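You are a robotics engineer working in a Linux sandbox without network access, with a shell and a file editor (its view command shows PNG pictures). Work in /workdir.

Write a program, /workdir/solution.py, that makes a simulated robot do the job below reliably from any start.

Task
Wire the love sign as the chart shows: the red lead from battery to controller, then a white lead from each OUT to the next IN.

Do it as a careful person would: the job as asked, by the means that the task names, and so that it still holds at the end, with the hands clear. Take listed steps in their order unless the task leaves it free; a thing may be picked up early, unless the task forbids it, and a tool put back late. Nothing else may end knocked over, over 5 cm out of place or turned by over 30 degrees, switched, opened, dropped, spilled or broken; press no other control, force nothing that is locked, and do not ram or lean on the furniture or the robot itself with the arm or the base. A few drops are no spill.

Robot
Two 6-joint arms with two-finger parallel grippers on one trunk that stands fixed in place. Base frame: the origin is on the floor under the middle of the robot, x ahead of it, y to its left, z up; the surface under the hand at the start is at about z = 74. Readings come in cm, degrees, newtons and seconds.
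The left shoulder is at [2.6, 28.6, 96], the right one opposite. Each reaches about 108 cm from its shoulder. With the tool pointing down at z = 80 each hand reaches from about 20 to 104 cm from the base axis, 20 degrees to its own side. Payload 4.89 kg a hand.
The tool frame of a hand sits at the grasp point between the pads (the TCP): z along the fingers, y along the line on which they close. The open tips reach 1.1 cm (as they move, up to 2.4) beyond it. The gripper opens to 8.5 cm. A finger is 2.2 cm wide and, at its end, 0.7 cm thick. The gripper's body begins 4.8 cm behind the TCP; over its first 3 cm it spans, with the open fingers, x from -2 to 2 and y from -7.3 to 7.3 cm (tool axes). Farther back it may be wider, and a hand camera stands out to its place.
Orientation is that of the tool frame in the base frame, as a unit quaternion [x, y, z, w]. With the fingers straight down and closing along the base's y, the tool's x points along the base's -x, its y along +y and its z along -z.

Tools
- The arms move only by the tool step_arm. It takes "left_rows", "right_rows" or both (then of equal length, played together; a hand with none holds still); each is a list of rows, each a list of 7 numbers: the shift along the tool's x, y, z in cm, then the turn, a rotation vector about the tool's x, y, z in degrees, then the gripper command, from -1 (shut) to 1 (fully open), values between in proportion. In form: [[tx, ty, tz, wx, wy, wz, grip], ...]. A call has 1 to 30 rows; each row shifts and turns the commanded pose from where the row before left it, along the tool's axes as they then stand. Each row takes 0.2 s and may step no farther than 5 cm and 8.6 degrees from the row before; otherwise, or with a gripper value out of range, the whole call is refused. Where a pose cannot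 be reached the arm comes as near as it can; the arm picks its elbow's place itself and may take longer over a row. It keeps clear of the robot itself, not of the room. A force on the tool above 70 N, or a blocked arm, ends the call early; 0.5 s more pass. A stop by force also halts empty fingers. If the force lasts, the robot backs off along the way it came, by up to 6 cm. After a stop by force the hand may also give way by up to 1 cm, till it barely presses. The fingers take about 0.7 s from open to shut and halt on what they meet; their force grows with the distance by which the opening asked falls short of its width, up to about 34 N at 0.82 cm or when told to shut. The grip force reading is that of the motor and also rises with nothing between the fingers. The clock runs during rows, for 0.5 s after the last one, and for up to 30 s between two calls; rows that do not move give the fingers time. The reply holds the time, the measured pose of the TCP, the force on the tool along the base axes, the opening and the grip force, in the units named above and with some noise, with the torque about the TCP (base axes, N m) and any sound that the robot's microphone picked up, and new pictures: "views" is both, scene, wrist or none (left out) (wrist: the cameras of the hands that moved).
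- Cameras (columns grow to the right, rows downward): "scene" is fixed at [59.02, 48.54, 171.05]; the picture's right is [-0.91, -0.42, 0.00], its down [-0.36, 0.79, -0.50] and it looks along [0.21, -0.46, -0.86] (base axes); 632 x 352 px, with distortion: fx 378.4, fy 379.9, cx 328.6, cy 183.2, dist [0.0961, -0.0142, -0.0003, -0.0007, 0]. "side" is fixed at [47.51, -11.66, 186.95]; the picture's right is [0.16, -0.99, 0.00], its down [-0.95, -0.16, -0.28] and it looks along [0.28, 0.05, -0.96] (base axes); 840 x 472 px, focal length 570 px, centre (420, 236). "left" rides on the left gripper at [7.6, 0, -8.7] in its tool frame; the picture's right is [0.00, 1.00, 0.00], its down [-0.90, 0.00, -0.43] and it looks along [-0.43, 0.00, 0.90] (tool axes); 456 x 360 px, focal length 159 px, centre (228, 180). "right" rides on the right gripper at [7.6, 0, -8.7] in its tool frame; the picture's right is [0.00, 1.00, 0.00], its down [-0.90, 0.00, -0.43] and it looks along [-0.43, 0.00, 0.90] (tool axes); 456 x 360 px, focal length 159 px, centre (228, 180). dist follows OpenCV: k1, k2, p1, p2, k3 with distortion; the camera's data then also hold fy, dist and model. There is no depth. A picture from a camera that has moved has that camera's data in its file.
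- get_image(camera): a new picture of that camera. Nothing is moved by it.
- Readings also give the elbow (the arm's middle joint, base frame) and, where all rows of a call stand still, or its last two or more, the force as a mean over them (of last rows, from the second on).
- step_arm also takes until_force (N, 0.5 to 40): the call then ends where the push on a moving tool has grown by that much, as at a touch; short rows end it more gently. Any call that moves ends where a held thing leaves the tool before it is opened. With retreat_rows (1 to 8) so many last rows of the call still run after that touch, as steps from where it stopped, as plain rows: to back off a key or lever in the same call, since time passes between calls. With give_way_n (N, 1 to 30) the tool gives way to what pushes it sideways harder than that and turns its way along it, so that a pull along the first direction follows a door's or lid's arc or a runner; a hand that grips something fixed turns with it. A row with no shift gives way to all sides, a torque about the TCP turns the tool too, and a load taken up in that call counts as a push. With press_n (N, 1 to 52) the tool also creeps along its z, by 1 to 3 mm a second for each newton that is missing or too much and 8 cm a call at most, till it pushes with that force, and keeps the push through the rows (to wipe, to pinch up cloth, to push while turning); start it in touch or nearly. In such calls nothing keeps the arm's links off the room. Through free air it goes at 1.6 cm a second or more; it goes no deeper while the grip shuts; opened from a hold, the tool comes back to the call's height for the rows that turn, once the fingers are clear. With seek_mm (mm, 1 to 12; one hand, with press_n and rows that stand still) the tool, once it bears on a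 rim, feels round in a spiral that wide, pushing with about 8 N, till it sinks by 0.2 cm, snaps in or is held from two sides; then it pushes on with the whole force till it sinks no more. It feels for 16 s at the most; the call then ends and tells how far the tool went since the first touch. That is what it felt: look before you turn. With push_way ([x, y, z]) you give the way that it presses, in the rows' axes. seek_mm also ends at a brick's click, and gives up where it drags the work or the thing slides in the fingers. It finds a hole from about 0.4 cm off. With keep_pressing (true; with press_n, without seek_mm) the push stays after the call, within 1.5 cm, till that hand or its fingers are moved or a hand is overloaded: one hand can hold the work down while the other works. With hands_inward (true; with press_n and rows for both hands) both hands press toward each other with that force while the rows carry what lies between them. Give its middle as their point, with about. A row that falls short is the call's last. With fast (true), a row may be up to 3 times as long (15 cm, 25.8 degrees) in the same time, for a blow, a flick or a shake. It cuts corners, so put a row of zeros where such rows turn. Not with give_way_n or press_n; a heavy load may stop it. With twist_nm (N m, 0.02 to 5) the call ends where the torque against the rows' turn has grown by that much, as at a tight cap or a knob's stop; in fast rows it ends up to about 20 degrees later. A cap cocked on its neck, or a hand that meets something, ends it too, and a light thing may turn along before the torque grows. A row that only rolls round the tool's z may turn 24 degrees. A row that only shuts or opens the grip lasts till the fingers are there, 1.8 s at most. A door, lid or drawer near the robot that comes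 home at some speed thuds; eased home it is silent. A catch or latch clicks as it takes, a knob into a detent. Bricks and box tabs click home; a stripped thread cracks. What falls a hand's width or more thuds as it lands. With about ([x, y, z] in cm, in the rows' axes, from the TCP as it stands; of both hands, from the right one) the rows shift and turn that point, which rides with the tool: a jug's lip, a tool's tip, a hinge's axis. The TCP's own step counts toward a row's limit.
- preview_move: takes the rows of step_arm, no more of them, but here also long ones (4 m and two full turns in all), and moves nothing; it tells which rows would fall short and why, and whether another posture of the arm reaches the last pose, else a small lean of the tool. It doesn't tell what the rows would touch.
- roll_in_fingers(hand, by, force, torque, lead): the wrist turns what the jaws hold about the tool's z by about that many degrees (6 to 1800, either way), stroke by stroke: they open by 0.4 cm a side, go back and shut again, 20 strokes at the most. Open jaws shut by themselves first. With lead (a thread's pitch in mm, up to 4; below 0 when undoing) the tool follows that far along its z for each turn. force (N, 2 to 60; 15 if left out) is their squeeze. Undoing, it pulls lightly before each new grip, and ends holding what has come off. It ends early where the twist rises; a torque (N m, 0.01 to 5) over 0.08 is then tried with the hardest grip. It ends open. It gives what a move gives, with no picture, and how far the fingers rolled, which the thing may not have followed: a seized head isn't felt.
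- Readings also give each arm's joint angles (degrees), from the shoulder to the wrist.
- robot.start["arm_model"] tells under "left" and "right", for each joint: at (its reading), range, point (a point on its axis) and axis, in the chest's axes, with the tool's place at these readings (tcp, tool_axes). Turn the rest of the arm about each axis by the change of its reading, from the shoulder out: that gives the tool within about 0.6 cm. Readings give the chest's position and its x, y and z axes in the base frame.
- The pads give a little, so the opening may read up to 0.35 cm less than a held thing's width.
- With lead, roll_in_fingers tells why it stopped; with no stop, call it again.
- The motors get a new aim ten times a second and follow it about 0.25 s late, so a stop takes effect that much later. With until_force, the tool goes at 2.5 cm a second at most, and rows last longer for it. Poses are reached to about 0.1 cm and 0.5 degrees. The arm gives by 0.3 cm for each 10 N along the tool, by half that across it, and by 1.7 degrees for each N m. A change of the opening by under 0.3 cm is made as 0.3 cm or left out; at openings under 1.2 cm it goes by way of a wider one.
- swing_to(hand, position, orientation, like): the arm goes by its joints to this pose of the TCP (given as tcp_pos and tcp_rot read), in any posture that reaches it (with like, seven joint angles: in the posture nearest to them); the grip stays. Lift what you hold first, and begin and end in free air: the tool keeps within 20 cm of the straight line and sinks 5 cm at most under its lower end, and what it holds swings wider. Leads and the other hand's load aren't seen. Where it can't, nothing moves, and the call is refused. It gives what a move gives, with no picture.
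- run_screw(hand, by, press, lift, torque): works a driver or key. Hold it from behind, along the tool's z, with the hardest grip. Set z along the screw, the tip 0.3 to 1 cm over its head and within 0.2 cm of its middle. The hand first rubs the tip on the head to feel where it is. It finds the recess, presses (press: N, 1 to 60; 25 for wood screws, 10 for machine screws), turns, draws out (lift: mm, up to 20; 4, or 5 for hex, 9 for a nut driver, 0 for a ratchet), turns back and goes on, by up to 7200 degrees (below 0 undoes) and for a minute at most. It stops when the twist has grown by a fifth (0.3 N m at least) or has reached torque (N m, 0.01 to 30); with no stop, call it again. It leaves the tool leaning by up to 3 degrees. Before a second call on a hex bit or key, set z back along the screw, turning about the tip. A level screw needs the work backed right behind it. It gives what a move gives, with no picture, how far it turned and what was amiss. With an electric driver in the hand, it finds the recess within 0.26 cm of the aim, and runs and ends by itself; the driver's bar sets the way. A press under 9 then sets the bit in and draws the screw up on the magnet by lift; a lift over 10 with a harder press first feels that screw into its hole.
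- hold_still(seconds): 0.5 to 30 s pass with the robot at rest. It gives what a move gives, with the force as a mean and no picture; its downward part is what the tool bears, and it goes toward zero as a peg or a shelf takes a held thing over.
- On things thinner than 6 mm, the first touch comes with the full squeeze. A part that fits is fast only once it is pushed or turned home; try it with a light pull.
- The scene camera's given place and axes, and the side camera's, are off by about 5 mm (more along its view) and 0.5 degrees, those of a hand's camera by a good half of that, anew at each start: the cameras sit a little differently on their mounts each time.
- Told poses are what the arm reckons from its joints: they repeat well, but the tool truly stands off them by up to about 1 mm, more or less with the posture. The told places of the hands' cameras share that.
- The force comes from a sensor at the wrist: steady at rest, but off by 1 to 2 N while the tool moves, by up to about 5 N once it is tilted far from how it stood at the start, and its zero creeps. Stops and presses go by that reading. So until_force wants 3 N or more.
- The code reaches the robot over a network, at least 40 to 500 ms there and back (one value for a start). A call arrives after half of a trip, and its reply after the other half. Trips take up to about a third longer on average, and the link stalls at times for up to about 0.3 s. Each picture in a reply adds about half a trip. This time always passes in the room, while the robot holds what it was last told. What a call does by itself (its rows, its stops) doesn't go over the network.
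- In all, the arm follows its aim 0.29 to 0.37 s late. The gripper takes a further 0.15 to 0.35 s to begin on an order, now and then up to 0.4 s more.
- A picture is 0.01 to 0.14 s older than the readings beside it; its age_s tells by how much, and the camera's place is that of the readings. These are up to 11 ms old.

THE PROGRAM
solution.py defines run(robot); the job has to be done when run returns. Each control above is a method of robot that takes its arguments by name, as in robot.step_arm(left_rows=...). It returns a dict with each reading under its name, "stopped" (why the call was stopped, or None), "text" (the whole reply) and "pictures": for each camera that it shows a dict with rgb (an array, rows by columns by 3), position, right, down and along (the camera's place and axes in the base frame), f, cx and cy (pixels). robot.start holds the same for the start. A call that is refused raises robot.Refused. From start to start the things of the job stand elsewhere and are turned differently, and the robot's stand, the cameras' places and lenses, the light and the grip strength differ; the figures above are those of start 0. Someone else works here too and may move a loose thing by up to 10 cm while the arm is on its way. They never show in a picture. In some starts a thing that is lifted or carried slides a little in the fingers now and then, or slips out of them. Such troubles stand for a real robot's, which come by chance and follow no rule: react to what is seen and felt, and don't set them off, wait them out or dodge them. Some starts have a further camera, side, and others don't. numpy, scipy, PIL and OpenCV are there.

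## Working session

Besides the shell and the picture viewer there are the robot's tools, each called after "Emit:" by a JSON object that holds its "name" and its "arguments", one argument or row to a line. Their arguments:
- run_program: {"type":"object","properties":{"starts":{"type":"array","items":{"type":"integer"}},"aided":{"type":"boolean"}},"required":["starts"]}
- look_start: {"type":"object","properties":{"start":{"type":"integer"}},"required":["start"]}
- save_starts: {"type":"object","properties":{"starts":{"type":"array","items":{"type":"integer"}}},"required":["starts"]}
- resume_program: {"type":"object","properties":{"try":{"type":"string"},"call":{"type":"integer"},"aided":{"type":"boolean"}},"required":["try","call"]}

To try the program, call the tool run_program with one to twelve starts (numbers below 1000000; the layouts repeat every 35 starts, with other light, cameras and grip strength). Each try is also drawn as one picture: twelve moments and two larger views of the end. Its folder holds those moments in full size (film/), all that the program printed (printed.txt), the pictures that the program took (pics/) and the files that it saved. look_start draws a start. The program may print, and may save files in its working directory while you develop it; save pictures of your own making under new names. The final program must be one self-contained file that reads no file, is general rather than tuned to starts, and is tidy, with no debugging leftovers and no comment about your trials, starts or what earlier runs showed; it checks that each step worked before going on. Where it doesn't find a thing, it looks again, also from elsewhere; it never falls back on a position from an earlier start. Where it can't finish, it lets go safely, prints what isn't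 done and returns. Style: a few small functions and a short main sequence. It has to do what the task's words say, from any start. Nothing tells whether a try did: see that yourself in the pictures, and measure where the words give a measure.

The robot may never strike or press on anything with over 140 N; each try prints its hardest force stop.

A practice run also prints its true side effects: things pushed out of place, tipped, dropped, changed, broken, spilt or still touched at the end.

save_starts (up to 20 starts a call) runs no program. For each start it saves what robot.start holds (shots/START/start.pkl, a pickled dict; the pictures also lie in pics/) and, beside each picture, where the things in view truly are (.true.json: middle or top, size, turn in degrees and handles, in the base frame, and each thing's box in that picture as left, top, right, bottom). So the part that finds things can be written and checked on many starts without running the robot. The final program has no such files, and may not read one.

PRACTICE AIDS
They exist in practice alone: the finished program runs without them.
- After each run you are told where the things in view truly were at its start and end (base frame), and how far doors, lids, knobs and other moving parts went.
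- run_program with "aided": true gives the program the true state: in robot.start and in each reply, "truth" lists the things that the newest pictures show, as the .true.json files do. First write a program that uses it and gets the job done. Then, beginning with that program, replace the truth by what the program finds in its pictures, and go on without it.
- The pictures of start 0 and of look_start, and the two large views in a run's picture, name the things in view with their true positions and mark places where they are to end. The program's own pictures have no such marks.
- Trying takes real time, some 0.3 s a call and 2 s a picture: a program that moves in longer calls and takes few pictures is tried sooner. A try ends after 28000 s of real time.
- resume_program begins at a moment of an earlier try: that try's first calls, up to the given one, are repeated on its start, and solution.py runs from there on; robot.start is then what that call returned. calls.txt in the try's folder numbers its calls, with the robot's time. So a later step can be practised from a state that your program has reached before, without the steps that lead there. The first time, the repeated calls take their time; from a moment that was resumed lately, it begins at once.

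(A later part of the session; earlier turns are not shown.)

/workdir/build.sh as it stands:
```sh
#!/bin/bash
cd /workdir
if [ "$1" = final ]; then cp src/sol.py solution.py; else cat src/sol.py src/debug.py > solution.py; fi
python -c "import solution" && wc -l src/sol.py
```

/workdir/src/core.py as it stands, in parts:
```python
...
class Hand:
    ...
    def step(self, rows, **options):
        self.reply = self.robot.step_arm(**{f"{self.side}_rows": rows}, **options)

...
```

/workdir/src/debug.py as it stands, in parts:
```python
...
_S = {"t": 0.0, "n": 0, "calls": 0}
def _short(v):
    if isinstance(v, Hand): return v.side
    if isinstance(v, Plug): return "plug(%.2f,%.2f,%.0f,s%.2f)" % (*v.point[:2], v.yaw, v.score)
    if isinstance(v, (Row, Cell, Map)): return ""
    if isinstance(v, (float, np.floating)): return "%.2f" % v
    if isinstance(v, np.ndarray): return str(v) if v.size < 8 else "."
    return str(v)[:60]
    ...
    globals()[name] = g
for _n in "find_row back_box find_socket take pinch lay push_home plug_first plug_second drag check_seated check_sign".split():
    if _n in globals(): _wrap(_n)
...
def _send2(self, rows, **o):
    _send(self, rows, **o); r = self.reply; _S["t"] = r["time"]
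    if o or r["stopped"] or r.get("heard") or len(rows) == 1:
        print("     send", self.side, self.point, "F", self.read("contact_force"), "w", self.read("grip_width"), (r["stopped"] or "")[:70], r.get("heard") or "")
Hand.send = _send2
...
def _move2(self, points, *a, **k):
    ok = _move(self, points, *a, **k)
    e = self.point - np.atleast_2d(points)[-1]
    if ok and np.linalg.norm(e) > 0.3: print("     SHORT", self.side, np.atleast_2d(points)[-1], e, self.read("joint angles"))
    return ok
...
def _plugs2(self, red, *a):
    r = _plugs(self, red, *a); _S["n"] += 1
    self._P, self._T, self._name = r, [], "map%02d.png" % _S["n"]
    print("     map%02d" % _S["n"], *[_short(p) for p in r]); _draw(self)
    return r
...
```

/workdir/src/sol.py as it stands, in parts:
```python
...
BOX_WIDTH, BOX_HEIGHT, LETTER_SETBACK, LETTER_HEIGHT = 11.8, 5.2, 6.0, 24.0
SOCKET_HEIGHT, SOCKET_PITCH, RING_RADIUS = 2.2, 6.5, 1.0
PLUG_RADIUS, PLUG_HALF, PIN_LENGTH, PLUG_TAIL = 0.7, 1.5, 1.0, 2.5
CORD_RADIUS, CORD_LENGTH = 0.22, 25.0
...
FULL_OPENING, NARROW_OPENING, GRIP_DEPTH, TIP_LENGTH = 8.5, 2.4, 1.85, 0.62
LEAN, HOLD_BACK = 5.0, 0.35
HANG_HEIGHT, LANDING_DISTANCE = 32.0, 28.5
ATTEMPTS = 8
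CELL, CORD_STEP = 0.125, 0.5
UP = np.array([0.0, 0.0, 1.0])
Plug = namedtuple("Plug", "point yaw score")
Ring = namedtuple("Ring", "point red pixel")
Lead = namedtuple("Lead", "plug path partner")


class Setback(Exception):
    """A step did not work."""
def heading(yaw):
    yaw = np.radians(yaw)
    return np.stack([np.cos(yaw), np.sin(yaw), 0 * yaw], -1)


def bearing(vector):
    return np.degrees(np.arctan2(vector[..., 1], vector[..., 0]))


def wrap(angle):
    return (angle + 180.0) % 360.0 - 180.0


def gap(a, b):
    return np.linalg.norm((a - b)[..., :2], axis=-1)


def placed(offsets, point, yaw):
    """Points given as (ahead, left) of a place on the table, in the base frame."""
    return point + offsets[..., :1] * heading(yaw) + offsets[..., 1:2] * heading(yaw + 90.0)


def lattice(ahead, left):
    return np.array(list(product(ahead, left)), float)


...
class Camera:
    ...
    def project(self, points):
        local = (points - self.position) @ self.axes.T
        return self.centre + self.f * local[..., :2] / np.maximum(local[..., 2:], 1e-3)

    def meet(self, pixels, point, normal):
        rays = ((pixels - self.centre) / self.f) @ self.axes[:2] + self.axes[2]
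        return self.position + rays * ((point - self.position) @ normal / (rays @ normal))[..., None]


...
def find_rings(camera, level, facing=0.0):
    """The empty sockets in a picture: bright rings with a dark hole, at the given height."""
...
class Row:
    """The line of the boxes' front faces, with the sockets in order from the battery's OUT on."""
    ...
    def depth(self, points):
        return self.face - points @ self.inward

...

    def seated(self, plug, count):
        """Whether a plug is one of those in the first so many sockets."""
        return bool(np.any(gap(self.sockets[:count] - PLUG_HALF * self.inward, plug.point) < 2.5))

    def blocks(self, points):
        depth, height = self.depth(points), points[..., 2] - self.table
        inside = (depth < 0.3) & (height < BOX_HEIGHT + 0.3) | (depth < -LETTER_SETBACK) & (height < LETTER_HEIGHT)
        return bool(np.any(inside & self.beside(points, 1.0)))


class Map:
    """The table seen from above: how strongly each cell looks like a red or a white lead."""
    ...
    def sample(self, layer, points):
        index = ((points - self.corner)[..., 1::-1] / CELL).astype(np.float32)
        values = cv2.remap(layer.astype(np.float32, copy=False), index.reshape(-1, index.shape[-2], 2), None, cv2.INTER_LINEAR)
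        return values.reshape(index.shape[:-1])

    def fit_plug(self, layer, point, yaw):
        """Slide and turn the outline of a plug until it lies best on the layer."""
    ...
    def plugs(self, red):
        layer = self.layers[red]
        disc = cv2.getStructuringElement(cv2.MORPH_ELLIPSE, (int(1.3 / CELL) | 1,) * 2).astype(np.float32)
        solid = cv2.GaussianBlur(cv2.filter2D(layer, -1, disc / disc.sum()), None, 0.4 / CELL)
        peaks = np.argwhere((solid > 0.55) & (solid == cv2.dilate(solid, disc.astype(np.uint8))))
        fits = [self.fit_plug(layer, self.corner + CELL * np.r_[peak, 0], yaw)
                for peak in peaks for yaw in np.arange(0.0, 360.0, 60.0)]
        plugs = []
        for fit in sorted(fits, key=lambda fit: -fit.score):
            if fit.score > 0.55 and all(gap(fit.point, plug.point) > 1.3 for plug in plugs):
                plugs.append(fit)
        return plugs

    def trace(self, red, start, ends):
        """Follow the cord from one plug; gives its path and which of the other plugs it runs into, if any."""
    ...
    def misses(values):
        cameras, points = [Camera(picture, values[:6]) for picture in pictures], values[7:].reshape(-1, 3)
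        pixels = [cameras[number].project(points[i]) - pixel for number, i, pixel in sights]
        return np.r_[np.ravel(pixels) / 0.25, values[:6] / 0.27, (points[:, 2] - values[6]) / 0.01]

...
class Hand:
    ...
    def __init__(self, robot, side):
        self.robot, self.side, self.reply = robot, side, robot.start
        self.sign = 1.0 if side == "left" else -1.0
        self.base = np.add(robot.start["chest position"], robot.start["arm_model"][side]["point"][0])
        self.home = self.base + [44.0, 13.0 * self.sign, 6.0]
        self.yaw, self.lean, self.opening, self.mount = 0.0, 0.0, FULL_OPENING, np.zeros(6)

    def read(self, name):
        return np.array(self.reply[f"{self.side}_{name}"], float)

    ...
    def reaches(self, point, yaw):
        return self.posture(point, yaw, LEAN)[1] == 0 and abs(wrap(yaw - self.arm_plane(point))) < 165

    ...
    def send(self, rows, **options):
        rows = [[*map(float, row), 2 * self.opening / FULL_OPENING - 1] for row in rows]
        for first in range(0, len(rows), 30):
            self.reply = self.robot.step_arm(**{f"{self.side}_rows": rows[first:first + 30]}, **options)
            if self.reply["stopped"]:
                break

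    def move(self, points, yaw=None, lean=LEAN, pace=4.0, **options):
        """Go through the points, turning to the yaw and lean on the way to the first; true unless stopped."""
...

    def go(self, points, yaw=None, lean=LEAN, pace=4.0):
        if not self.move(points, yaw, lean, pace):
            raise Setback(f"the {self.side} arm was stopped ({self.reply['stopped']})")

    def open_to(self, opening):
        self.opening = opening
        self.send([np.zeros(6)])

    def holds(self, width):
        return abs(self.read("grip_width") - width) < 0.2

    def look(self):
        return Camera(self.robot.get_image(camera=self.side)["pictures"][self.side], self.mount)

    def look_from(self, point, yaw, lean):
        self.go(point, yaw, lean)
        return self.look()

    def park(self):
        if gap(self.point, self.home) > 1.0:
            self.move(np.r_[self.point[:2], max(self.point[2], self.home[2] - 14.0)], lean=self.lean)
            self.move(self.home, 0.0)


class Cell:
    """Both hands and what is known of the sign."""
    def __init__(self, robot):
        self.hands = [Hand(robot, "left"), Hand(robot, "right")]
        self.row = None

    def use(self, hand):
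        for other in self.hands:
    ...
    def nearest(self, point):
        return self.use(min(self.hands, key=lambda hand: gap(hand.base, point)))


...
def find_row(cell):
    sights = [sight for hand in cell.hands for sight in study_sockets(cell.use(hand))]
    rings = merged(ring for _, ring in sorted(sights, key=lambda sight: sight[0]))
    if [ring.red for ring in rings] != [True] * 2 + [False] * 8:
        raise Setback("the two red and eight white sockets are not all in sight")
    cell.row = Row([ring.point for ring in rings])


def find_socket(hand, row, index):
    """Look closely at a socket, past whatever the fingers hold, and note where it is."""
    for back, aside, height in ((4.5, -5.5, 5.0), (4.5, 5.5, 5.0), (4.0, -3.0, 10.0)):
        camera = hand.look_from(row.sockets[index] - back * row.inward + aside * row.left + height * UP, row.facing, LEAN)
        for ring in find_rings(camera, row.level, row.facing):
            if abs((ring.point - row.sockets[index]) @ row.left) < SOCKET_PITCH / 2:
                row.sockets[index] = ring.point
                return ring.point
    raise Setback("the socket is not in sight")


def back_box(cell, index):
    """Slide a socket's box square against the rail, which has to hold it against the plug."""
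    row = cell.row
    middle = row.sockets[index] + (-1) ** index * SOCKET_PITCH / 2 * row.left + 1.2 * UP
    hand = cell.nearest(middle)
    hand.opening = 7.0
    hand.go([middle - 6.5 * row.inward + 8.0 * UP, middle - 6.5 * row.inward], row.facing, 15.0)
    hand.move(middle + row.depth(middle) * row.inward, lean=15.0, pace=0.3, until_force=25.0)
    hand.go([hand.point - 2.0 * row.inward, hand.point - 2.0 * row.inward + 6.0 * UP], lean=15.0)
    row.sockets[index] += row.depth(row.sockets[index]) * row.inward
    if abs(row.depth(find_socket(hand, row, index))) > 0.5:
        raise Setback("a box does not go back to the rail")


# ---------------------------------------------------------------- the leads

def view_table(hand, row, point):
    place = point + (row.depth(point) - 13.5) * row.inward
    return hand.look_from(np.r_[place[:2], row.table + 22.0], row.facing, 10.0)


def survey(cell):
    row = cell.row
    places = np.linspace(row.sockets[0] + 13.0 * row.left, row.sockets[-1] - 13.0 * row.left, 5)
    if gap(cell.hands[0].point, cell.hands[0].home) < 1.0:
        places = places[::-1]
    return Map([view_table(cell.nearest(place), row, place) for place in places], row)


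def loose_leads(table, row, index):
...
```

Emit:
{"name": "resume_program", "arguments": {
  "try": "009_start2",
  "call": 33
}}

```text
start 2: the program ran to its end; ended at 84 s after 16 calls; force stops 0; side effects: neon e is still touched; picture: runs/010_start2/film.png
truly, at the start (base frame, cm): red lead middle [79.9, 25.1, 74.4]; red plug middle [76.7, 39.6, 74.7], turned 10.0 degrees; red plug middle [82.0, 10.3, 74.7], turned -170.0 degrees; white lead middle [74.2, 12.1, 74.4]; white plug middle [75.1, 26.9, 74.7], turned 4.0 degrees; white plug middle [71.4, -2.6, 74.7], turned 164.0 degrees; white lead middle [64.1, 18.8, 74.3]; white plug middle [66.1, 33.6, 74.7], turned -10.0 degrees; white plug middle [61.1, 4.2, 74.7], turned 170.0 degrees; white lead middle [69.2, -20.8, 74.4]; white plug middle [65.5, -6.3, 74.7], turned -164.0 degrees; white plug middle [73.8, -35.0, 74.7], turned 16.0 degrees; white lead middle [72.8, -26.9, 74.3]; white plug middle [72.6, -11.9, 74.7], turned -1.0 degrees; white plug middle [72.0, -41.8, 74.7], turned 179.0 degrees; sign battery middle [89.2, 27.5, 76.6], turned -90.0 degrees
truly, at the end (base frame, cm): red lead middle [79.9, 25.1, 74.4]; red plug middle [76.7, 39.6, 74.7], turned 10.0 degrees; red plug middle [82.0, 10.3, 74.7], turned -170.0 degrees; white lead middle [74.2, 12.1, 74.4]; white plug middle [75.1, 26.9, 74.7], turned 4.0 degrees; white plug middle [71.4, -2.6, 74.7], turned 164.0 degrees; white lead middle [64.1, 18.8, 74.3]; white plug middle [66.1, 33.6, 74.7], turned -10.0 degrees; white plug middle [61.1, 4.2, 74.7], turned 170.0 degrees; white lead middle [69.2, -20.8, 74.4]; white plug middle [65.5, -6.3, 74.7], turned -164.0 degrees; white plug middle [73.8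, -35.0, 74.7], turned 16.0 degrees; white lead middle [72.8, -26.9, 74.3]; white plug middle [72.6, -11.9, 74.7], turned -1.0 degrees; white plug middle [72.0, -41.8, 74.7], turned 179.0 degrees; neon e letter middle [88.1, -38.0, 82.2], turned -90.0 degrees
[ 75.13 -37.63  77.3 ]
[ 75.69 -37.63  77.37] [1.  0.1 0.2] [-0.01  0.14  0.  ] 7.0
[ 76.15 -37.61  77.37] [1.2 0.  0.1] [-0.01  0.16  0.01] 7.0
[ 76.68 -37.68  77.38] [ 1.1  0.3 -0.3] [-0.06  0.13 -0.01] 7.0
[ 77.12 -37.68  77.37] [ 0.6  0.4 -0.1] [-0.06  0.07 -0.01] 7.04
[ 77.61 -37.64  77.29] [1.1 0.7 0.3] [-0.11  0.16 -0.01] 7.0
[ 78.16 -37.64  77.32] [1.1 0.9 0. ] [-0.13  0.15 -0.02] 7.04
[ 78.61 -37.63  77.26] [ 1.2  1.  -0.5] [-0.14  0.13 -0.03] 7.0
[ 79.15 -37.71  77.3 ] [ 1.   0.6 -0.6] [-0.09  0.11 -0.01] 7.0
[ 79.66 -37.66  77.3 ] [1.7 0.3 0.1] [-0.04  0.24  0.  ] 7.04
[ 79.99 -37.72  77.33] [-5.   0.3  0.9] [-0.1   0.26 -0.28] 7.04
[ 80.45 -37.8   77.4 ] [-5.5 -0.3  2.7] [-0.28  0.19 -0.31] 7.12
[ 80.92 -37.81  77.38] [-6.7 -1.5  3. ] [-0.2   0.27 -0.36] 7.12
[ 81.45 -37.63  77.29] [-3.6  1.6 -0.3] [-0.05  0.24 -0.14] 7.0
[ 81.9  -37.66  77.34] [-6.2  0.2  1.2] [-0.08  0.2  -0.06] 7.04
[ 82.33 -37.66  77.38] [-8.8  1.5  4. ] [-0.09  0.19 -0.09] 7.08
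[ 82.84 -37.63  77.39] [-8.3 -0.1  3.5] [-0.13  0.2  -0.08] 7.08
```

```bash
cd /workdir && python - <<'EOF'
s=open('src/sol.py').read()
s=s.replace('''HANG_HEIGHT, LANDING_DISTANCE = 32.0, 28.5
ATTEMPTS = 8
''','''HANG_HEIGHT, LANDING_DISTANCE, LOOP_DEPTH = 34.0, 24.7, 17.0
ATTEMPTS = 12
''')
s=s.replace('''Lead = namedtuple("Lead", "plug path partner")
''','''Lead = namedtuple("Lead", "plug path whole")
Hold = namedtuple("Hold", "hand point yaw back lead")
''')
s=s.replace('''    def seated(self, plug, count):
        """Whether a plug is one of those in the first so many sockets."""
        return bool(np.any(gap(self.sockets[:count] - PLUG_HALF * self.inward, plug.point) < 2.5))
''','''    def seat(self, index):
        return self.sockets[index] - PLUG_HALF * self.inward

    def seated(self, plug):
        return self.depth(plug.point) < 2.3 and abs(wrap(plug.yaw - self.facing)) < 45

    def among_loops(self, points, count):
        """Whether any point lies where the leads in the first so many sockets run."""
        along, ends = points @ self.left, self.sockets[[0, count - 1]] @ self.left
        return count > 0 and np.any((along < ends[0] + 3.0) & (along > ends[1] - 3.0) & (self.depth(points) < LOOP_DEPTH))
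''')
s=s.replace("fit.score > 0.55 and all","fit.score > 0.62 and all")
s=s.replace('''        self.row = None

    def use''','''        self.row, self.misses = None, []

    def use''')
s=s.replace('''    def holds(self, width):''','''    def heard(self, sound):
        return sound in str(self.reply.get("heard"))

    def holds(self, width):''')
a=s.index("def find_socket(")
s=s[:a]+'''def find_socket(hand, row, index):
    """Look closely at a socket, past whatever the fingers hold, and note where it is."""
    for back, aside, height, lean in ((4.5, -5.5, 5.0, LEAN), (4.5, 5.5, 5.0, LEAN), (5.5, -3.5, 6.0, 30.0)):
        camera = hand.look_from(row.sockets[index] - back * row.inward + aside * row.left + height * UP, row.facing, lean)
        for ring in find_rings(camera, row.level, row.facing):
            if abs((ring.point - row.sockets[index]) @ row.left) < SOCKET_PITCH / 2:
                row.sockets[index] = ring.point
                return True
    return False


def back_box(cell, index):
    """Slide a socket's box square against the rail, which has to hold it against the plug."""
    row = cell.row
    middle = row.sockets[index] + (-1) ** index * SOCKET_PITCH / 2 * row.left + 0.8 * UP
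    hand = cell.nearest(middle)
    hand.opening = 7.0
    hand.go([middle - 5.5 * row.inward + 8.0 * UP, middle - 5.5 * row.inward], row.facing, 15.0)
    for _ in range(6):
        hand.move(middle + (row.depth(middle) - 0.6) * row.inward, lean=15.0, pace=0.3, until_force=20.0)
        if row.depth(hand.point) < 1.15:
            break
    row.sockets[index] += (hand.point - middle) @ row.inward * row.inward + 1.0 * row.inward
    hand.go([hand.point - 2.0 * row.inward, hand.point - 2.0 * row.inward + 5.0 * UP], lean=15.0)
    hand.opening = NARROW_OPENING
    if not find_socket(hand, row, index) or abs(row.depth(row.sockets[index])) > 0.5:
        raise Setback("a box does not stand against the rail")
    return True


# ---------------------------------------------------------------- choosing

def view_table(cell, point):
    row = cell.row
    place = point + (row.depth(point) - 13.5) * row.inward
    return cell.nearest(place).look_from(np.r_[place[:2], row.table + 22.0], row.facing, 10.0)


def survey(cell):
    row = cell.row
    places = np.linspace(row.sockets[0] + 13.0 * row.left, row.sockets[-1] - 13.0 * row.left, 5)
    if gap(cell.hands[0].point, cell.hands[0].home) < 1.0:
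        places = places[::-1]
    return Map([view_table(cell, place) for place in places], row)


def loose_plugs(table, row, red):
    return [plug for plug in table.plugs(red) if not row.seated(plug)]


def loose_leads(table, row, red):
    """The leads of one colour that lie loose, once for each of their plugs."""
    plugs = loose_plugs(table, row, red)
    traces = [table.trace(red, plug, [other for other in plugs if other is not plug]) for plug in plugs]
    return [Lead(plug, path, end is not None) for plug, (path, end) in zip(plugs, traces)]


def fits(hand, row, point, yaw):
    """Whether the hand reaches there and keeps clear of the boxes and letters."""
    parts = ((lattice((-1.2, 1.2), (-2.0, 2.0)), 0.0), (lattice((-2.2, 1.5), (-4.6, 4.6)), BOX_HEIGHT - 1.0),
             (lattice((-10.5,), (-2.5, 2.5)), 10.0))
    return not any(row.blocks(placed(spots, point + z * UP, yaw)) for spots, z in parts) and hand.reaches(point, yaw)


def takers_for(cell, index):
    """The hands that reach a socket."""
    seat = cell.row.seat(index) - HOLD_BACK * cell.row.inward
    return [hand for hand in cell.hands if hand.reaches(seat, cell.row.facing)] or [cell.nearest(seat)]


def holds_on(cell, lead):
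    """The ways to grip a lead: by its plug, or by the cord some way back from it."""
    places = [(lead.plug.point - HOLD_BACK * heading(lead.plug.yaw), lead.plug.yaw, 0.0)] if lead.plug else []
    places += [(lead.path[i], bearing(lead.path[i - 2] - lead.path[i + 2]), PLUG_TAIL + i * CORD_STEP)
               for i in range(3, len(lead.path) - 12, 2)]
    for hand, (point, yaw, back) in product(cell.hands, places):
        point = np.r_[point[:2], cell.row.table + PLUG_RADIUS]
        if fits(hand, cell.row, point, yaw):
            yield Hold(hand, point, yaw, back, lead)


def best_hold(cell, table, leads, index):
    """Prefer a plug that lies in the open, in reach of the socket's hand, on the lead farthest left."""
    row, takers = cell.row, takers_for(cell, index)
    under_fingers = lattice(np.arange(-1.25, 1.3, 0.125), (-2.0, -1.75, -1.5, -1.25, 1.25, 1.5, 1.75, 2.0))

    def cost(hold):
        crowding = table.sample(table.clutter > 0.5, placed(under_fingers, hold.point, hold.yaw)).mean()
        return (400 * crowding + 120 * (hold.back > 0) + 3 * hold.back + 40 * (hold.hand not in takers)
                + 100 * (not hold.lead.whole) + 80 * row.among_loops(hold.point, index - index % 2)
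                + 60 * sum(gap(hold.point, miss) < 2.0 for miss in cell.misses)
                - 3 * hold.lead.path.mean(0) @ row.left + 0.2 * gap(hold.point, hold.hand.base))

    holds = [hold for lead in leads for hold in holds_on(cell, lead)]
    if not holds:
        raise Setback("no lead lies where it can be taken")
    return min(holds, key=cost)


def clearest(table, row, places, takers):
    """Of some (point, yaw) places for a plug, best first, the number of the one where it is easiest to take again."""
    spots = lattice(np.arange(-7.0, 3.1, 0.25), np.arange(-5.0, 5.1, 0.25))
    weights = np.exp(-(spots[:, 1] / 3.5) ** 2) * np.where(spots[:, 0] < -3.0, 0.4, 1.0)

    def cost(number):
        point, yaw = np.r_[places[number][0][:2], row.table + PLUG_RADIUS], places[number][1]
        crowding = table.sample(table.clutter, placed(spots, point, yaw)) @ weights / weights.sum()
        awkward = sum(not any(fits(hand, row, point + aside * heading(yaw + 90.0), yaw) for hand in takers) for aside in (-2.5, 2.5))
        return 20.0 * crowding + 2.0 * awkward + 0.04 * number

    return min(range(len(places)), key=cost)


# ---------------------------------------------------------------- handling

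def take(cell, hold, red):
    """Grip a lead, a plug only after a closer look; gives how far above their nominal height the fingers shut."""
    row, hand, point, yaw = cell.row, cell.use(hold.hand), hold.point, hold.yaw
    cell.misses.append(point)
    hand.opening = NARROW_OPENING
    hand.go(point + 8.5 * UP, yaw)
    if hold.back == 0:
        table = Map([hand.look()], row, PLUG_RADIUS)
        plug = table.fit_plug(table.layers[red], hold.lead.plug.point, yaw)
        point, yaw = np.r_[(plug.point - HOLD_BACK * heading(plug.yaw))[:2], point[2]], plug.yaw
        if plug.score < 0.6 or gap(point, hold.point) > 1.2:
            raise Setback("the plug is no longer where it was")
    lean = 0.0 if hold.back else LEAN
    hand.go([point + 3.0 * UP, point + 1.4 * UP], yaw, lean)
    hand.move(point - 0.5 * UP, lean=lean, pace=0.15, until_force=4.0)
    if hold.back == 0:
        hand.go(hand.point + 0.08 * UP)
    hand.shut(2 * CORD_RADIUS if hold.back else 2 * PLUG_RADIUS)
    return hand.point[2] - point[2]


def draw_out(hold, row, count):
    """Pull a held lead along the table until it is out from under the finished loops."""
    hand = hold.hand
    way = np.sign((hold.point - hold.lead.path.mean(0)) @ row.left) * row.left
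    distance = (row.sockets[[0, count - 1]] @ way).max() + CORD_LENGTH + 9.0 - hand.point @ way
    if row.among_loops(hold.lead.path, count) and distance > 0:
        start = hand.point + 3.0 * UP
        end = start + distance * (way + 0.15 * UP) - max(0.0, 9.0 - row.depth(start)) * row.inward
        hand.carry([start, end], pace=0.5, until_force=5.0)


def lay(hand, row, end, yaw):
    """Lift the held lead clear, then lay it out straight behind the fingers, which end at the given place."""
    top = row.table + HANG_HEIGHT
    path = [np.r_[(end - 24.0 * (h / 28.0) ** 2 * heading(yaw))[:2], row.table + h] for h in np.arange(28.0, end[2] - row.table, -2.0)]
    hand.carry(np.r_[hand.point[:2], top])
    hand.carry(np.r_[path[0][:2], top], yaw)
    hand.robot.hold_still(seconds=2.0)
    hand.carry(path + [end])


def push_home(hand, row, index, rise):
    """Push the held plug into a socket and let go; false, with the plug still held, if it did not click."""
    if not find_socket(hand, row, index):
        return False
    seat = row.seat(index) - HOLD_BACK * row.inward + rise * UP
    ready = seat - (PIN_LENGTH + 0.8) * row.inward
    hand.carry([ready + 1.5 * UP, ready], row.facing)
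    hand.go(ready)
    for force in (22.0, 27.0, 32.0):
        hand.move(seat + 1.2 * row.inward, pace=0.15, until_force=force)
        if hand.heard("snap"):
            hand.let_go()
            return True
    hand.go([ready, ready - 3.0 * row.inward + 3.0 * UP], pace=1.0)
    return False


def plug_first(cell, index):
    """Plug a loose lead into an OUT socket with its other end laid ready, or else lay it where that can be done."""
    row, table, takers = cell.row, survey(cell), takers_for(cell, index)
    hold = best_hold(cell, table, loose_leads(table, row, index < 2), index)
    hand, rise = hold.hand, take(cell, hold, index < 2)
    draw_out(hold, row, index)
    if hold.back == 0 and hand in takers:
        end = row.sockets[index] - 5.5 * row.inward + 3.0 * UP
        yaws = row.facing + np.array([65, 60, 70, 55, 75, 50, 80, 45, 85])
        landings = [(end - LANDING_DISTANCE * heading(yaw), yaw + 193.0) for yaw in yaws]
        lay(hand, row, end, yaws[clearest(table, row, landings, takers_for(cell, index + 1))])
        if push_home(hand, row, index, rise):
            return
    yaw = row.facing - 90.0 * hand.sign
    places = [((row.face - depth) * row.inward + ahead * heading(yaw), yaw) for ahead, depth in product((4, 0, 8), (20, 18, 22, 15, 12))]
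    point = places[clearest(table, row, places, takers)][0] - hold.back * heading(yaw)
    lay(hand, row, np.r_[point[:2], hold.point[2] + rise + 0.1], yaw)
    hand.let_go()


def plug_second(cell, index, table, lead):
    """Plug in the free end of a lead that is plugged in next door, or else move it to where that can be done."""
    row, takers = cell.row, takers_for(cell, index)
    hold = best_hold(cell, table, [lead], index)
    hand, rise = hold.hand, take(cell, hold, index < 2)
    hand.carry(hand.point + 4.0 * UP + 1.5 * heading(bearing(row.sockets[index] - hand.point)))
    if hold.back == 0 and hand in takers and push_home(hand, row, index, rise):
        return
    anchor, side = row.sockets[index ^ 1] - 5.5 * row.inward, (-1) ** index
    yaws = row.facing + side * np.array([115, 125, 105, 135, 100, 140])
    places = [(anchor + distance * heading(yaw), yaw - 15.0 * side) for distance, yaw in product((21.0, 17.0), yaws)]
    point, yaw = places[clearest(table, row, places, takers)]
    point = np.r_[(point - hold.back * heading(yaw))[:2], hold.point[2] + rise + 0.1]
    hand.carry([point + 4.0 * UP, point], yaw)
    hand.let_go()


def unplug(cell, index, plug):
    """Pull out a plug that is wrong or not home, and lay it down."""
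    row, hand = cell.row, cell.use(takers_for(cell, index)[0])
    point = row.sockets[index] - (row.depth(plug.point) + HOLD_BACK) * row.inward
    hand.opening = NARROW_OPENING
    hand.go([point + 6.0 * UP, point], row.facing)
    hand.shut(2 * PLUG_RADIUS)
    hand.carry([point - 3.0 * row.inward, point - 6.0 * row.inward - (SOCKET_HEIGHT - PLUG_RADIUS - 0.2) * UP], pace=1.0)
    hand.let_go()
    back_box(cell, index)


def advance(cell, out):
    """Look at an OUT and the IN after it and do the next thing that they need; true once a lead joins them."""
    row, red = cell.row, out < 2
    camera = view_table(cell, row.sockets[out + 1] - 5.0 * row.left)
    raised, table = Map([camera], row, SOCKET_HEIGHT), Map([camera], row)
    plugs = {index: raised.fit_plug(raised.layers[red], row.seat(index), row.facing) for index in (out, out + 1)}
    filled = [index for index, plug in plugs.items() if plug.score > 0.6 and row.depth(plug.point) < PLUG_HALF + PIN_LENGTH]
    if not filled:
        return plug_first(cell, out)
    for index in filled:
        if row.depth(plugs[index].point) > PLUG_HALF + 0.6:
            return unplug(cell, index, plugs[index])
    tails = [camera.meet(camera.project(row.seat(index) - PLUG_TAIL * row.inward), table.corner, UP) for index in filled]
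    ends = [Plug(tail + PLUG_TAIL * row.inward, row.facing, 1.0) for tail in tails]
    path, end = table.trace(red, ends[0], ends[1:] + loose_plugs(table, row, red))
    if len(filled) == 1:
        return plug_second(cell, filled[0] ^ 1, table, Lead(end, path[::-1], True))
    if end is not None and end is not ends[1]:
        return unplug(cell, out + 1, plugs[out + 1])
    return True


def persist(step, cell, *arguments):
    """Repeat a step until it reports success, putting down whatever is held after a setback."""
    reason, cell.misses = "it took too many attempts", []
    for _ in range(ATTEMPTS):
        try:
            if step(cell, *arguments):
                return
        except Setback as setback:
            print("Trying again:", setback)
            reason = setback
            for hand in cell.hands:
                if hand.opening == 0.0:
                    hand.put_down(cell.row.table)
    raise Setback(reason)


def run(robot):
    cell = Cell(robot)
    try:
        persist(find_row, cell)
        for index in (9, 0):
            persist(back_box, cell, index)
        for out in 2 * list(range(0, 10, 2)):
            persist(advance, cell, out)
    except Setback as setback:
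        print("Not done:", setback)
    for hand in cell.hands:
        hand.park()
'''
s=s.replace('''    cell.row = Row([ring.point for ring in rings])
''','''    cell.row = Row([ring.point for ring in rings])
    return True
''')
s=s.replace('''    def go(self, points, yaw=None, lean=LEAN, pace=4.0):
        if not self.move(points, yaw, lean, pace):
            raise Setback(f"the {self.side} arm was stopped ({self.reply['stopped']})")

    def open_to(self, opening):
        self.opening = opening
        self.send([np.zeros(6)])

    def heard(self, sound):
        return sound in str(self.reply.get("heard"))

    def holds(self, width):
        return abs(self.read("grip_width") - width) < 0.2
''','''    def go(self, points, yaw=None, lean=LEAN, pace=4.0, **options):
        if not self.move(points, yaw, lean, pace, **options):
            raise Setback(f"the {self.side} arm was stopped ({self.reply['stopped']})")

    def shut(self, width):
        self.opening, self.width = 0.0, width
        self.send([np.zeros(6)])
        self.check_grip()

    def check_grip(self):
        if abs(self.read("grip_width") - self.width) > 0.2:
            raise Setback("the fingers do not hold the lead")

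    def carry(self, points, yaw=None, pace=2.0, **options):
        self.go(points, yaw, pace=pace, **options)
        self.check_grip()

    def let_go(self):
        self.opening = NARROW_OPENING
        self.send([np.zeros(6)])
        self.move(self.point + 7.0 * UP)

    def put_down(self, table):
        if self.read("grip_width") > CORD_RADIUS:
            self.move(np.r_[self.point[:2], table + PLUG_RADIUS + 0.2], pace=0.5, until_force=5.0)
        self.let_go()

    def heard(self, sound):
        return sound in str(self.reply.get("heard"))
''')
s=s.replace("self.yaw, self.lean, self.opening, self.mount = 0.0, 0.0, FULL_OPENING, np.zeros(6)","self.yaw, self.lean, self.opening, self.width, self.mount = 0.0, 0.0, FULL_OPENING, 0.0, np.zeros(6)")
open('src/sol.py','w').write(s)
d=open('src/debug.py').read()
d=d.replace('"find_row back_box find_socket take pinch lay push_home plug_first plug_second drag check_seated check_sign"','"find_row back_box take lay push_home plug_first plug_second draw_out unplug advance"')
d=d.replace('''    if isinstance(v, (Row, Cell, Map)): return ""''','''    if isinstance(v, (Row, Cell, Map, Lead)): return ""
    if isinstance(v, Hold): return "hold(%s %.2f,%.2f,%.0f back %.1f)" % (v.hand.side, *v.point[:2], v.yaw, v.back)''')
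d=d.replace('''*[_short(p) for p in r])''','''*[_short(p)[4:] for p in r if p.point[0] < self.corner[0] + 35.7])''')
d=d.replace('''(r["stopped"] or "")[:70]''','''("touch" if "changed by" in (r["stopped"] or "") else (r["stopped"] or "")[:90])''')
d=d.replace('''np.linalg.norm(e) > 0.3''','''np.linalg.norm(e) > 0.5''')
d+='''
_fs = find_socket
def find_socket(hand, row, index):
    c = _S["calls"]; r = _fs(hand, row, index); print("     socket", index, row.sockets[index], r, "looks", (_S["calls"] - c) // 2); return r
import builtins as _b
_LOG = []
def print(*a):
    _LOG.append(" ".join(map(str, a)))
    open("log.txt", "a").write(_LOG[-1] + "\\n")
    if _LOG[-1].startswith(("Trying", "Not done", "END")) or "unplug" in _LOG[-1] or "pop" in _LOG[-1] or "thud" in _LOG[-1]: _b.print("[%.0f] " % _S["t"] + _LOG[-1][:130])
'''
open('src/debug.py','w').write(d)
EOF
./build.sh
```

```text
721 src/sol.py
```

Emit:
{"name": "run_program", "arguments": {
  "starts": [2,3,4,5,6,7,8,9]
}}

```text
start 2: the program ran to its end; ended at 762 s after 325 calls; force stops 0; side effects: none; picture: runs/011_start2/film.png
truly, at the start (base frame, cm): red lead middle [79.9, 25.1, 74.4]; red plug middle [76.7, 39.6, 74.7], turned 10.0 degrees; red plug middle [82.0, 10.3, 74.7], turned -170.0 degrees; white lead middle [74.2, 12.1, 74.4]; white plug middle [75.1, 26.9, 74.7], turned 4.0 degrees; white plug middle [71.4, -2.6, 74.7], turned 164.0 degrees; white lead middle [64.1, 18.8, 74.3]; white plug middle [66.1, 33.6, 74.7], turned -10.0 degrees; white plug middle [61.1, 4.2, 74.7], turned 170.0 degrees; white lead middle [69.2, -20.8, 74.4]; white plug middle [65.5, -6.3, 74.7], turned -164.0 degrees; white plug middle [73.8, -35.0, 74.7], turned 16.0 degrees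; white lead middle [72.8, -26.9, 74.3]; white plug middle [72.6, -11.9, 74.7], turned -1.0 degrees; white plug middle [72.0, -41.8, 74.7], turned 179.0 degrees; sign battery middle [89.2, 27.5, 76.6], turned -90.0 degrees
truly, at the end (base frame, cm): red lead middle [75.3, 20.4, 75.2]; red plug middle [83.5, 24.2, 76.3], turned -90.0 degrees; red plug middle [83.5, 17.7, 76.3], turned -91.0 degrees; white lead middle [75.3, -4.7, 75.2]; white plug middle [83.5, -8.2, 76.3], turned 89.0 degrees; white plug middle [83.5, -1.7, 76.3], turned -168.0 degrees; white lead middle [75.3, 7.6, 75.2]; white plug middle [83.5, 11.2, 76.3], turned -90.0 degrees; white plug middle [83.5, 4.8, 76.3], turned -90.0 degrees; white lead middle [75.4, -18.7, 75.1]; white plug middle [83.5, -14.7, 76.3], turned 87.0 degrees; white plug middle [83.5, -21.2, 76.3], turned -98.0 degrees; white lead middle [75.3, -31.1, 75.1]; white plug middle [83.5, -34.7, 76.3], turned 63.0 degrees; white plug middle [83.5, -27.7, 76.3], turned -92.0 degrees
[762] END sim 762 s real 359 s calls 325

start 3: the program ran to its end; ended at 744 s after 370 calls; force stops 0; side effects: none; picture: runs/011_start3/film.png
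truly, at the start (base frame, cm): red lead middle [79.4, 21.8, 74.4]; red plug middle [79.6, 36.7, 74.7], turned -3.0 degrees; red plug middle [78.2, 6.9, 74.7], turned 177.0 degrees; white lead middle [74.6, 26.7, 74.4]; white plug middle [76.0, 41.5, 74.7], turned 176.0 degrees; white plug middle [74.1, 11.7, 74.7], turned -4.0 degrees; white lead middle [64.4, 25.2, 74.3]; white plug middle [67.3, 39.8, 74.7], turned -13.0 degrees; white plug middle [60.4, 10.8, 74.7], turned 167.0 degrees; white lead middle [78.9, -20.0, 74.5]; white plug middle [78.6, -5.3, 74.7], turned -3.0 degrees; white plug middle [83.6, -33.9, 74.7], turned -154.0 degrees; white lead middle [78.0, -30.8, 74.3]; white plug middle [78.8, -15.9, 74.7], turned -4.0 degrees; white plug middle [76.3, -45.6, 74.7], turned 176.0 degrees; sign battery middle [87.6, 27.9, 76.6], turned -93.0 degrees
truly, at the end (base frame, cm): red lead middle [75.3, 21.4, 75.2]; red plug middle [83.5, 24.7, 76.3], turned -89.0 degrees; red plug middle [83.5, 17.7, 76.3], turned -91.0 degrees; white lead middle [75.3, 8.2, 75.1]; white plug middle [83.5, 11.2, 76.3], turned 88.0 degrees; white plug middle [83.5, 4.8, 76.3], turned -94.0 degrees; white lead middle [75.3, -4.6, 75.2]; white plug middle [83.5, -1.7, 76.3], turned -89.0 degrees; white plug middle [83.5, -8.2, 76.3], turned -90.0 degrees; white lead middle [75.2, -30.4, 75.3]; white plug middle [83.5, -34.2, 76.3], turned 90.0 degrees; white plug middle [83.5, -27.7, 76.3], turned 91.0 degrees; white lead middle [75.3, -18.1, 75.1]; white plug middle [83.4, -21.2, 76.3], turned 72.0 degrees; white plug middle [83.5, -14.7, 76.3], turned -91.0 degrees
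[744] END sim 744 s real 404 s calls 370

start 4: the program ran to its end; ended at 650 s after 322 calls; force stops 0; side effects: none; picture: runs/011_start4/film.png
truly, at the start (base frame, cm): red lead middle [73.6, 10.6, 74.4]; red plug middle [74.7, 25.5, 74.7], turned -8.0 degrees; red plug middle [71.4, -4.1, 74.7], turned 174.0 degrees; white lead middle [75.4, 18.5, 74.3]; white plug middle [72.8, 33.2, 74.7], turned -168.0 degrees; white plug middle [79.1, 4.0, 74.7], turned 12.0 degrees; white lead middle [66.9, 8.6, 74.3]; white plug middle [66.5, 23.6, 74.7], turned 0.0 degrees; white plug middle [66.3, -6.3, 74.7], turned 180.0 degrees; white lead middle [80.2, -33.0, 74.3]; white plug middle [81.9, -18.2, 74.7], turned 176.0 degrees; white plug middle [79.6, -47.9, 74.7], turned -4.0 degrees; white lead middle [79.1, -22.1, 74.3]; white plug middle [78.2, -7.2, 74.7], turned 1.0 degrees; white plug middle [79.0, -37.0, 74.7], turned -179.0 degrees; neon e letter middle [89.1, -37.8, 82.2], turned -93.0 degrees
truly, at the end (base frame, cm): red lead middle [75.4, 21.0, 75.2]; red plug middle [83.5, 17.7, 76.3], turned -88.0 degrees; red plug middle [83.5, 24.3, 76.3], turned -90.0 degrees; white lead middle [75.4, 8.3, 75.2]; white plug middle [83.5, 11.3, 76.3], turned 92.0 degrees; white plug middle [83.5, 4.8, 76.3], turned -90.0 degrees; white lead middle [75.3, -4.9, 75.2]; white plug middle [83.5, -1.7, 76.3], turned -89.0 degrees; white plug middle [83.5, -8.2, 76.3], turned -91.0 degrees; white lead middle [75.3, -30.9, 75.2]; white plug middle [83.5, -34.5, 76.3], turned 90.0 degrees; white plug middle [83.5, -27.7, 76.3], turned 90.0 degrees; white lead middle [75.3, -17.9, 75.1]; white plug middle [83.5, -21.2, 76.3],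 turned 87.0 degrees; white plug middle [83.5, -14.7, 76.3], turned -90.0 degrees
[650] END sim 650 s real 330 s calls 322

start 5: the program ran to its end; ended at 652 s after 322 calls; force stops 0; side effects: none; picture: runs/011_start5/film.png
truly, at the start (base frame, cm): red lead middle [79.5, 15.9, 74.4]; red plug middle [76.6, 30.5, 74.7], turned 9.0 degrees; red plug middle [81.3, 1.0, 74.7], turned -171.0 degrees; white lead middle [71.9, 20.3, 74.4]; white plug middle [72.1, 35.2, 74.7], turned -179.0 degrees; white plug middle [72.6, 5.4, 74.7], turned 1.0 degrees; white lead middle [64.4, 27.7, 74.3]; white plug middle [65.8, 42.6, 74.7], turned -7.0 degrees; white plug middle [62.0, 13.0, 74.7], turned 173.0 degrees; white lead middle [76.3, -26.6, 74.4]; white plug middle [79.1, -11.9, 74.7], turned 171.0 degrees; white plug middle [74.4, -41.4, 74.7], turned -9.0 degrees; white lead middle [66.1, -18.1, 74.3]; white plug middle [68.2, -3.3, 74.7], turned -10.0 degrees; white plug middle [63.0, -32.7, 74.7], turned 170.0 degrees; neon e letter middle [86.4, -33.6, 82.2], turned -100.0 degrees
truly, at the end (base frame, cm): red lead middle [75.2, 26.4, 75.2]; red plug middle [83.5, 29.5, 76.3], turned -90.0 degrees; red plug middle [83.5, 22.7, 76.3], turned -90.0 degrees; white lead middle [75.4, 0.3, 75.2]; white plug middle [83.5, 3.2, 76.3], turned 88.0 degrees; white plug middle [83.5, -3.2, 76.3], turned -89.0 degrees; white lead middle [75.3, 13.7, 75.2]; white plug middle [83.5, 16.2, 76.3], turned -90.0 degrees; white plug middle [83.5, 9.7, 76.3], turned -90.0 degrees; white lead middle [75.3, -26.1, 75.2]; white plug middle [83.5, -30.1, 76.3], turned 89.0 degrees; white plug middle [83.5, -22.7, 76.3], turned 91.0 degrees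; white lead middle [75.3, -12.9, 75.1]; white plug middle [83.5, -16.2, 76.3], turned 86.0 degrees; white plug middle [83.5, -9.7, 76.3], turned -89.0 degrees
[652] END sim 652 s real 331 s calls 322

start 6: the program ran to its end; ended at 824 s after 390 calls; force stops 0; side effects: none; picture: runs/011_start6/film.png
truly, at the start (base frame, cm): red lead middle [78.0, 23.6, 74.4]; red plug middle [77.5, 38.5, 74.7], turned 0.0 degrees; red plug middle [77.4, 8.7, 74.7], turned 180.0 degrees; white lead middle [67.8, 13.4, 74.4]; white plug middle [70.6, 28.1, 74.7], turned 171.0 degrees; white plug middle [66.0, -1.4, 74.7], turned -9.0 degrees; white lead middle [64.3, 27.5, 74.3]; white plug middle [68.5, 41.8, 74.7], turned -18.0 degrees; white plug middle [59.2, 13.5, 74.7], turned 162.0 degrees; white lead middle [75.6, -23.0, 74.4]; white plug middle [75.4, -8.1, 74.7], turned -177.0 degrees; white plug middle [76.7, -37.9, 74.7], turned 3.0 degrees; white lead middle [67.1, -20.2, 74.3]; white plug middle [70.2, -5.6, 74.7], turned -14.0 degrees; white plug middle [63.1, -34.6, 74.7], turned 166.0 degrees; neon v letter middle [89.3, -19.5, 82.1], turned -90.0 degrees
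truly, at the end (base frame, cm): red lead middle [75.3, 27.6, 75.2]; red plug middle [83.5, 30.7, 76.2], turned -84.0 degrees; red plug middle [83.5, 22.7, 76.3], turned -91.0 degrees; white lead middle [75.2, 0.2, 75.2]; white plug middle [83.3, 3.5, 76.2], turned 87.0 degrees; white plug middle [83.5, -3.2, 76.3], turned -91.0 degrees; white lead middle [75.3, 13.3, 75.1]; white plug middle [83.5, 10.0, 76.3], turned -85.0 degrees; white plug middle [83.5, 16.2, 76.3], turned -90.0 degrees; white lead middle [75.3, -25.9, 75.2]; white plug middle [83.5, -29.5, 76.3], turned 90.0 degrees; white plug middle [83.5, -22.7, 76.2], turned 97.0 degrees; white lead middle [75.3, -13.6, 75.1]; white plug middle [83.5, -16.3, 76.3], turned 30.0 degrees; white plug middle [83.5, -9.7, 76.3], turned -92.0 degrees
[315] [315 c156] unplug  3 plug(83.30,9.66,1,s0.82)
[323]      send left [76.83  9.7  74.77] F [ 0.6 -0.3  0. ] w 1.34  pop
[366] [366 c184] unplug  3 plug(83.30,9.66,1,s0.83)
[373]      send left [76.92  9.81 74.81] F [0.7 0.  0. ] w 1.34  pop
[824] END sim 824 s real 447 s calls 390

start 7: the program ran to its end; ended at 787 s after 325 calls; force stops 0; side effects: none; picture: runs/011_start7/film.png
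truly, at the start (base frame, cm): red lead middle [79.4, 12.4, 74.4]; red plug middle [77.1, 27.1, 74.7], turned 7.0 degrees; red plug middle [80.6, -2.5, 74.7], turned -173.0 degrees; white lead middle [76.8, 20.0, 74.3]; white plug middle [82.2, 33.9, 74.7], turned 160.0 degrees; white plug middle [72.3, 5.7, 74.7], turned -20.0 degrees; white lead middle [67.7, 21.6, 74.3]; white plug middle [70.9, 36.2, 74.7], turned -14.0 degrees; white plug middle [63.6, 7.3, 74.7], turned 166.0 degrees; white lead middle [73.0, -26.1, 74.4]; white plug middle [73.6, -11.1, 74.7], turned 180.0 degrees; white plug middle [73.4, -41.0, 74.7], turned 0.0 degrees; white lead middle [61.7, -22.2, 74.3]; white plug middle [61.3, -7.3, 74.7], turned 0.0 degrees; white plug middle [61.1, -37.1, 74.7], turned 180.0 degrees; neon v letter middle [89.3, -29.4, 82.1], turned -90.0 degrees
truly, at the end (base frame, cm): red lead middle [75.2, 16.3, 75.2]; red plug middle [83.5, 19.5, 76.3], turned -87.0 degrees; red plug middle [83.5, 12.7, 76.3], turned -93.0 degrees; white lead middle [75.5, -10.4, 75.1]; white plug middle [83.5, -6.7, 76.3], turned 84.0 degrees; white plug middle [83.5, -13.2, 76.3], turned -92.0 degrees; white lead middle [75.3, 2.3, 75.2]; white plug middle [83.5, 6.2, 76.3], turned -86.0 degrees; white plug middle [83.5, -0.3, 76.3], turned -91.0 degrees; white lead middle [75.3, -35.7, 75.2]; white plug middle [83.5, -39.2, 76.3], turned 89.0 degrees; white plug middle [83.5, -32.7, 76.3], turned 93.0 degrees; white lead middle [75.3, -23.6, 75.1]; white plug middle [83.5, -26.2, 76.3], turned 77.0 degrees; white plug middle [83.5, -19.7, 76.2], turned -99.0 degrees
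[786] END sim 786 s real 377 s calls 325

start 8: the program ran to its end; ended at 1281 s after 608 calls; force stops 0; side effects: neon lead white a on the floor; neon lead white b on the floor; picture: runs/011_start8/film.png
truly, at the start (base frame, cm): red lead middle [81.2, 25.1, 74.4]; red plug middle [80.7, 40.1, 74.7], turned 0.0 degrees; red plug middle [80.7, 10.2, 74.7], turned -180.0 degrees; white lead middle [74.8, 34.4, 74.8]; white plug middle [79.7, 48.5, 74.7], turned 168.0 degrees; white plug middle [67.6, 21.5, 74.7], turned -41.0 degrees; white lead middle [73.3, 17.8, 74.3]; white plug middle [73.2, 32.7, 74.7], turned -2.0 degrees; white plug middle [72.2, 2.9, 74.7], turned 178.0 degrees; white lead middle [80.2, -13.5, 74.4]; white plug middle [82.0, 1.3, 74.7], turned 175.0 degrees; white plug middle [79.5, -28.5, 74.7], turned -5.0 degrees; white lead middle [71.6, -24.4, 74.3]; white plug middle [73.4, -9.5, 74.7], turned -9.0 degrees; white plug middle [68.9, -39.1, 74.7], turned 171.0 degrees; sign battery middle [94.2, 32.5, 76.6], turned -90.0 degrees
truly, at the end (base frame, cm): red lead middle [80.2, 25.9, 75.1]; red plug middle [88.5, 29.3, 76.3], turned -87.0 degrees; red plug middle [88.5, 22.7, 76.2], turned -94.0 degrees; white lead middle [80.2, 13.5, 75.2]; white plug middle [88.5, 9.7, 76.3], turned 88.0 degrees; white plug middle [88.5, 16.2, 76.3], turned 90.0 degrees; white lead middle [80.6, -27.8, 75.1]; white plug middle [88.5, -22.8, 76.3], turned 90.0 degrees; white plug middle [88.5, -30.3, 76.3], turned -91.0 degrees; white lead middle [51.8, -9.4, 0.7]; white plug middle [66.2, -12.3, 0.9], turned 81.0 degrees; white lead middle [80.7, -14.8, 75.1]; white plug middle [88.5, -16.3, 76.3], turned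 88.0 degrees; white plug middle [88.5, -9.8, 76.3], turned -90.0 degrees
[443] Trying again: the fingers do not hold the lead
[655] Trying again: the right arm was stopped (stopped in row 28 (right hand): the force on the tool changed by as much as was asked; th
[701] Trying again: the left arm was stopped (stopped in row 24 (left hand): the force on the tool changed by as much as was asked; the 
[748] Trying again: the left arm was stopped (stopped in row 14 (left hand): the force on the tool changed by as much as was asked; the 
[796] Trying again: the left arm was stopped (stopped in row 15 (left hand): the force on the tool changed by as much as was asked; the 
[891]      send left [70.18 -4.11 82.06] F [0.4 0.5 0.6] w 2.43  thud, thud
[937] Trying again: the left arm was stopped (stopped in row 16 (left hand): the force on the tool changed by as much as was asked; the 
[993] Trying again: the right arm was stopped (stopped in row 13 (right hand): the force on the tool changed by as much as was asked; th
[1043] Trying again: the right arm was stopped (stopped in row 14 (right hand): the force on the tool changed by as much as was asked; th
[1094] Trying again: the right arm was stopped (stopped in row 14 (right hand): the force on the tool changed by as much as was asked; th
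[1144] Trying again: the right arm was stopped (stopped in row 15 (right hand): the force on the tool changed by as much as was asked; th
[1276] Not done: the right arm was stopped (stopped in row 15 (right hand): the force on the tool changed by as much as was asked; the co
[1280] END sim 1280 s real 643 s calls 608

start 9: the program ran to its end; ended at 623 s after 324 calls; force stops 0; side effects: none; picture: runs/011_start9/film.png
truly, at the start (base frame, cm): red lead middle [76.1, 13.0, 74.4]; red plug middle [75.9, 27.9, 74.7], turned -1.0 degrees; red plug middle [75.2, -1.9, 74.7], turned 179.0 degrees; white lead middle [70.8, 22.9, 74.4]; white plug middle [74.0, 37.4, 74.7], turned 169.0 degrees; white plug middle [68.5, 8.1, 74.7], turned -11.0 degrees; white lead middle [64.5, 20.6, 74.3]; white plug middle [63.7, 35.5, 74.7], turned 1.0 degrees; white plug middle [64.3, 5.7, 74.7], turned -179.0 degrees; white lead middle [77.8, -23.2, 74.4]; white plug middle [79.2, -8.4, 74.7], turned 177.0 degrees; white plug middle [77.5, -38.1, 74.7], turned -3.0 degrees; white lead middle [71.8, -31.8, 74.3]; white plug middle [69.0, -17.1, 74.7], turned 9.0 degrees; white plug middle [73.7, -46.6, 74.7], turned -171.0 degrees; sign battery middle [86.6, 27.9, 76.6], turned -87.0 degrees
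truly, at the end (base frame, cm): red lead middle [75.2, 20.8, 75.1]; red plug middle [83.5, 24.5, 76.2], turned -78.0 degrees; red plug middle [83.5, 17.7, 76.3], turned -91.0 degrees; white lead middle [75.3, 8.2, 75.1]; white plug middle [83.5, 11.2, 76.2], turned 83.0 degrees; white plug middle [83.5, 4.7, 76.3], turned -94.0 degrees; white lead middle [75.3, -5.0, 75.2]; white plug middle [83.5, -1.8, 76.2], turned -80.0 degrees; white plug middle [83.5, -8.3, 76.3], turned -90.0 degrees; white lead middle [75.3, -17.8, 75.3]; white plug middle [83.5, -21.2, 76.3], turned 90.0 degrees; white plug middle [83.5, -14.8, 76.3], turned 91.0 degrees; white lead middle [75.3, -31.0, 75.1]; white plug middle [83.5, -34.5, 76.3], turned 89.0 degrees; white plug middle [83.5, -27.7, 76.3], turned -92.0 degrees
[623] END sim 623 s real 326 s calls 324
```

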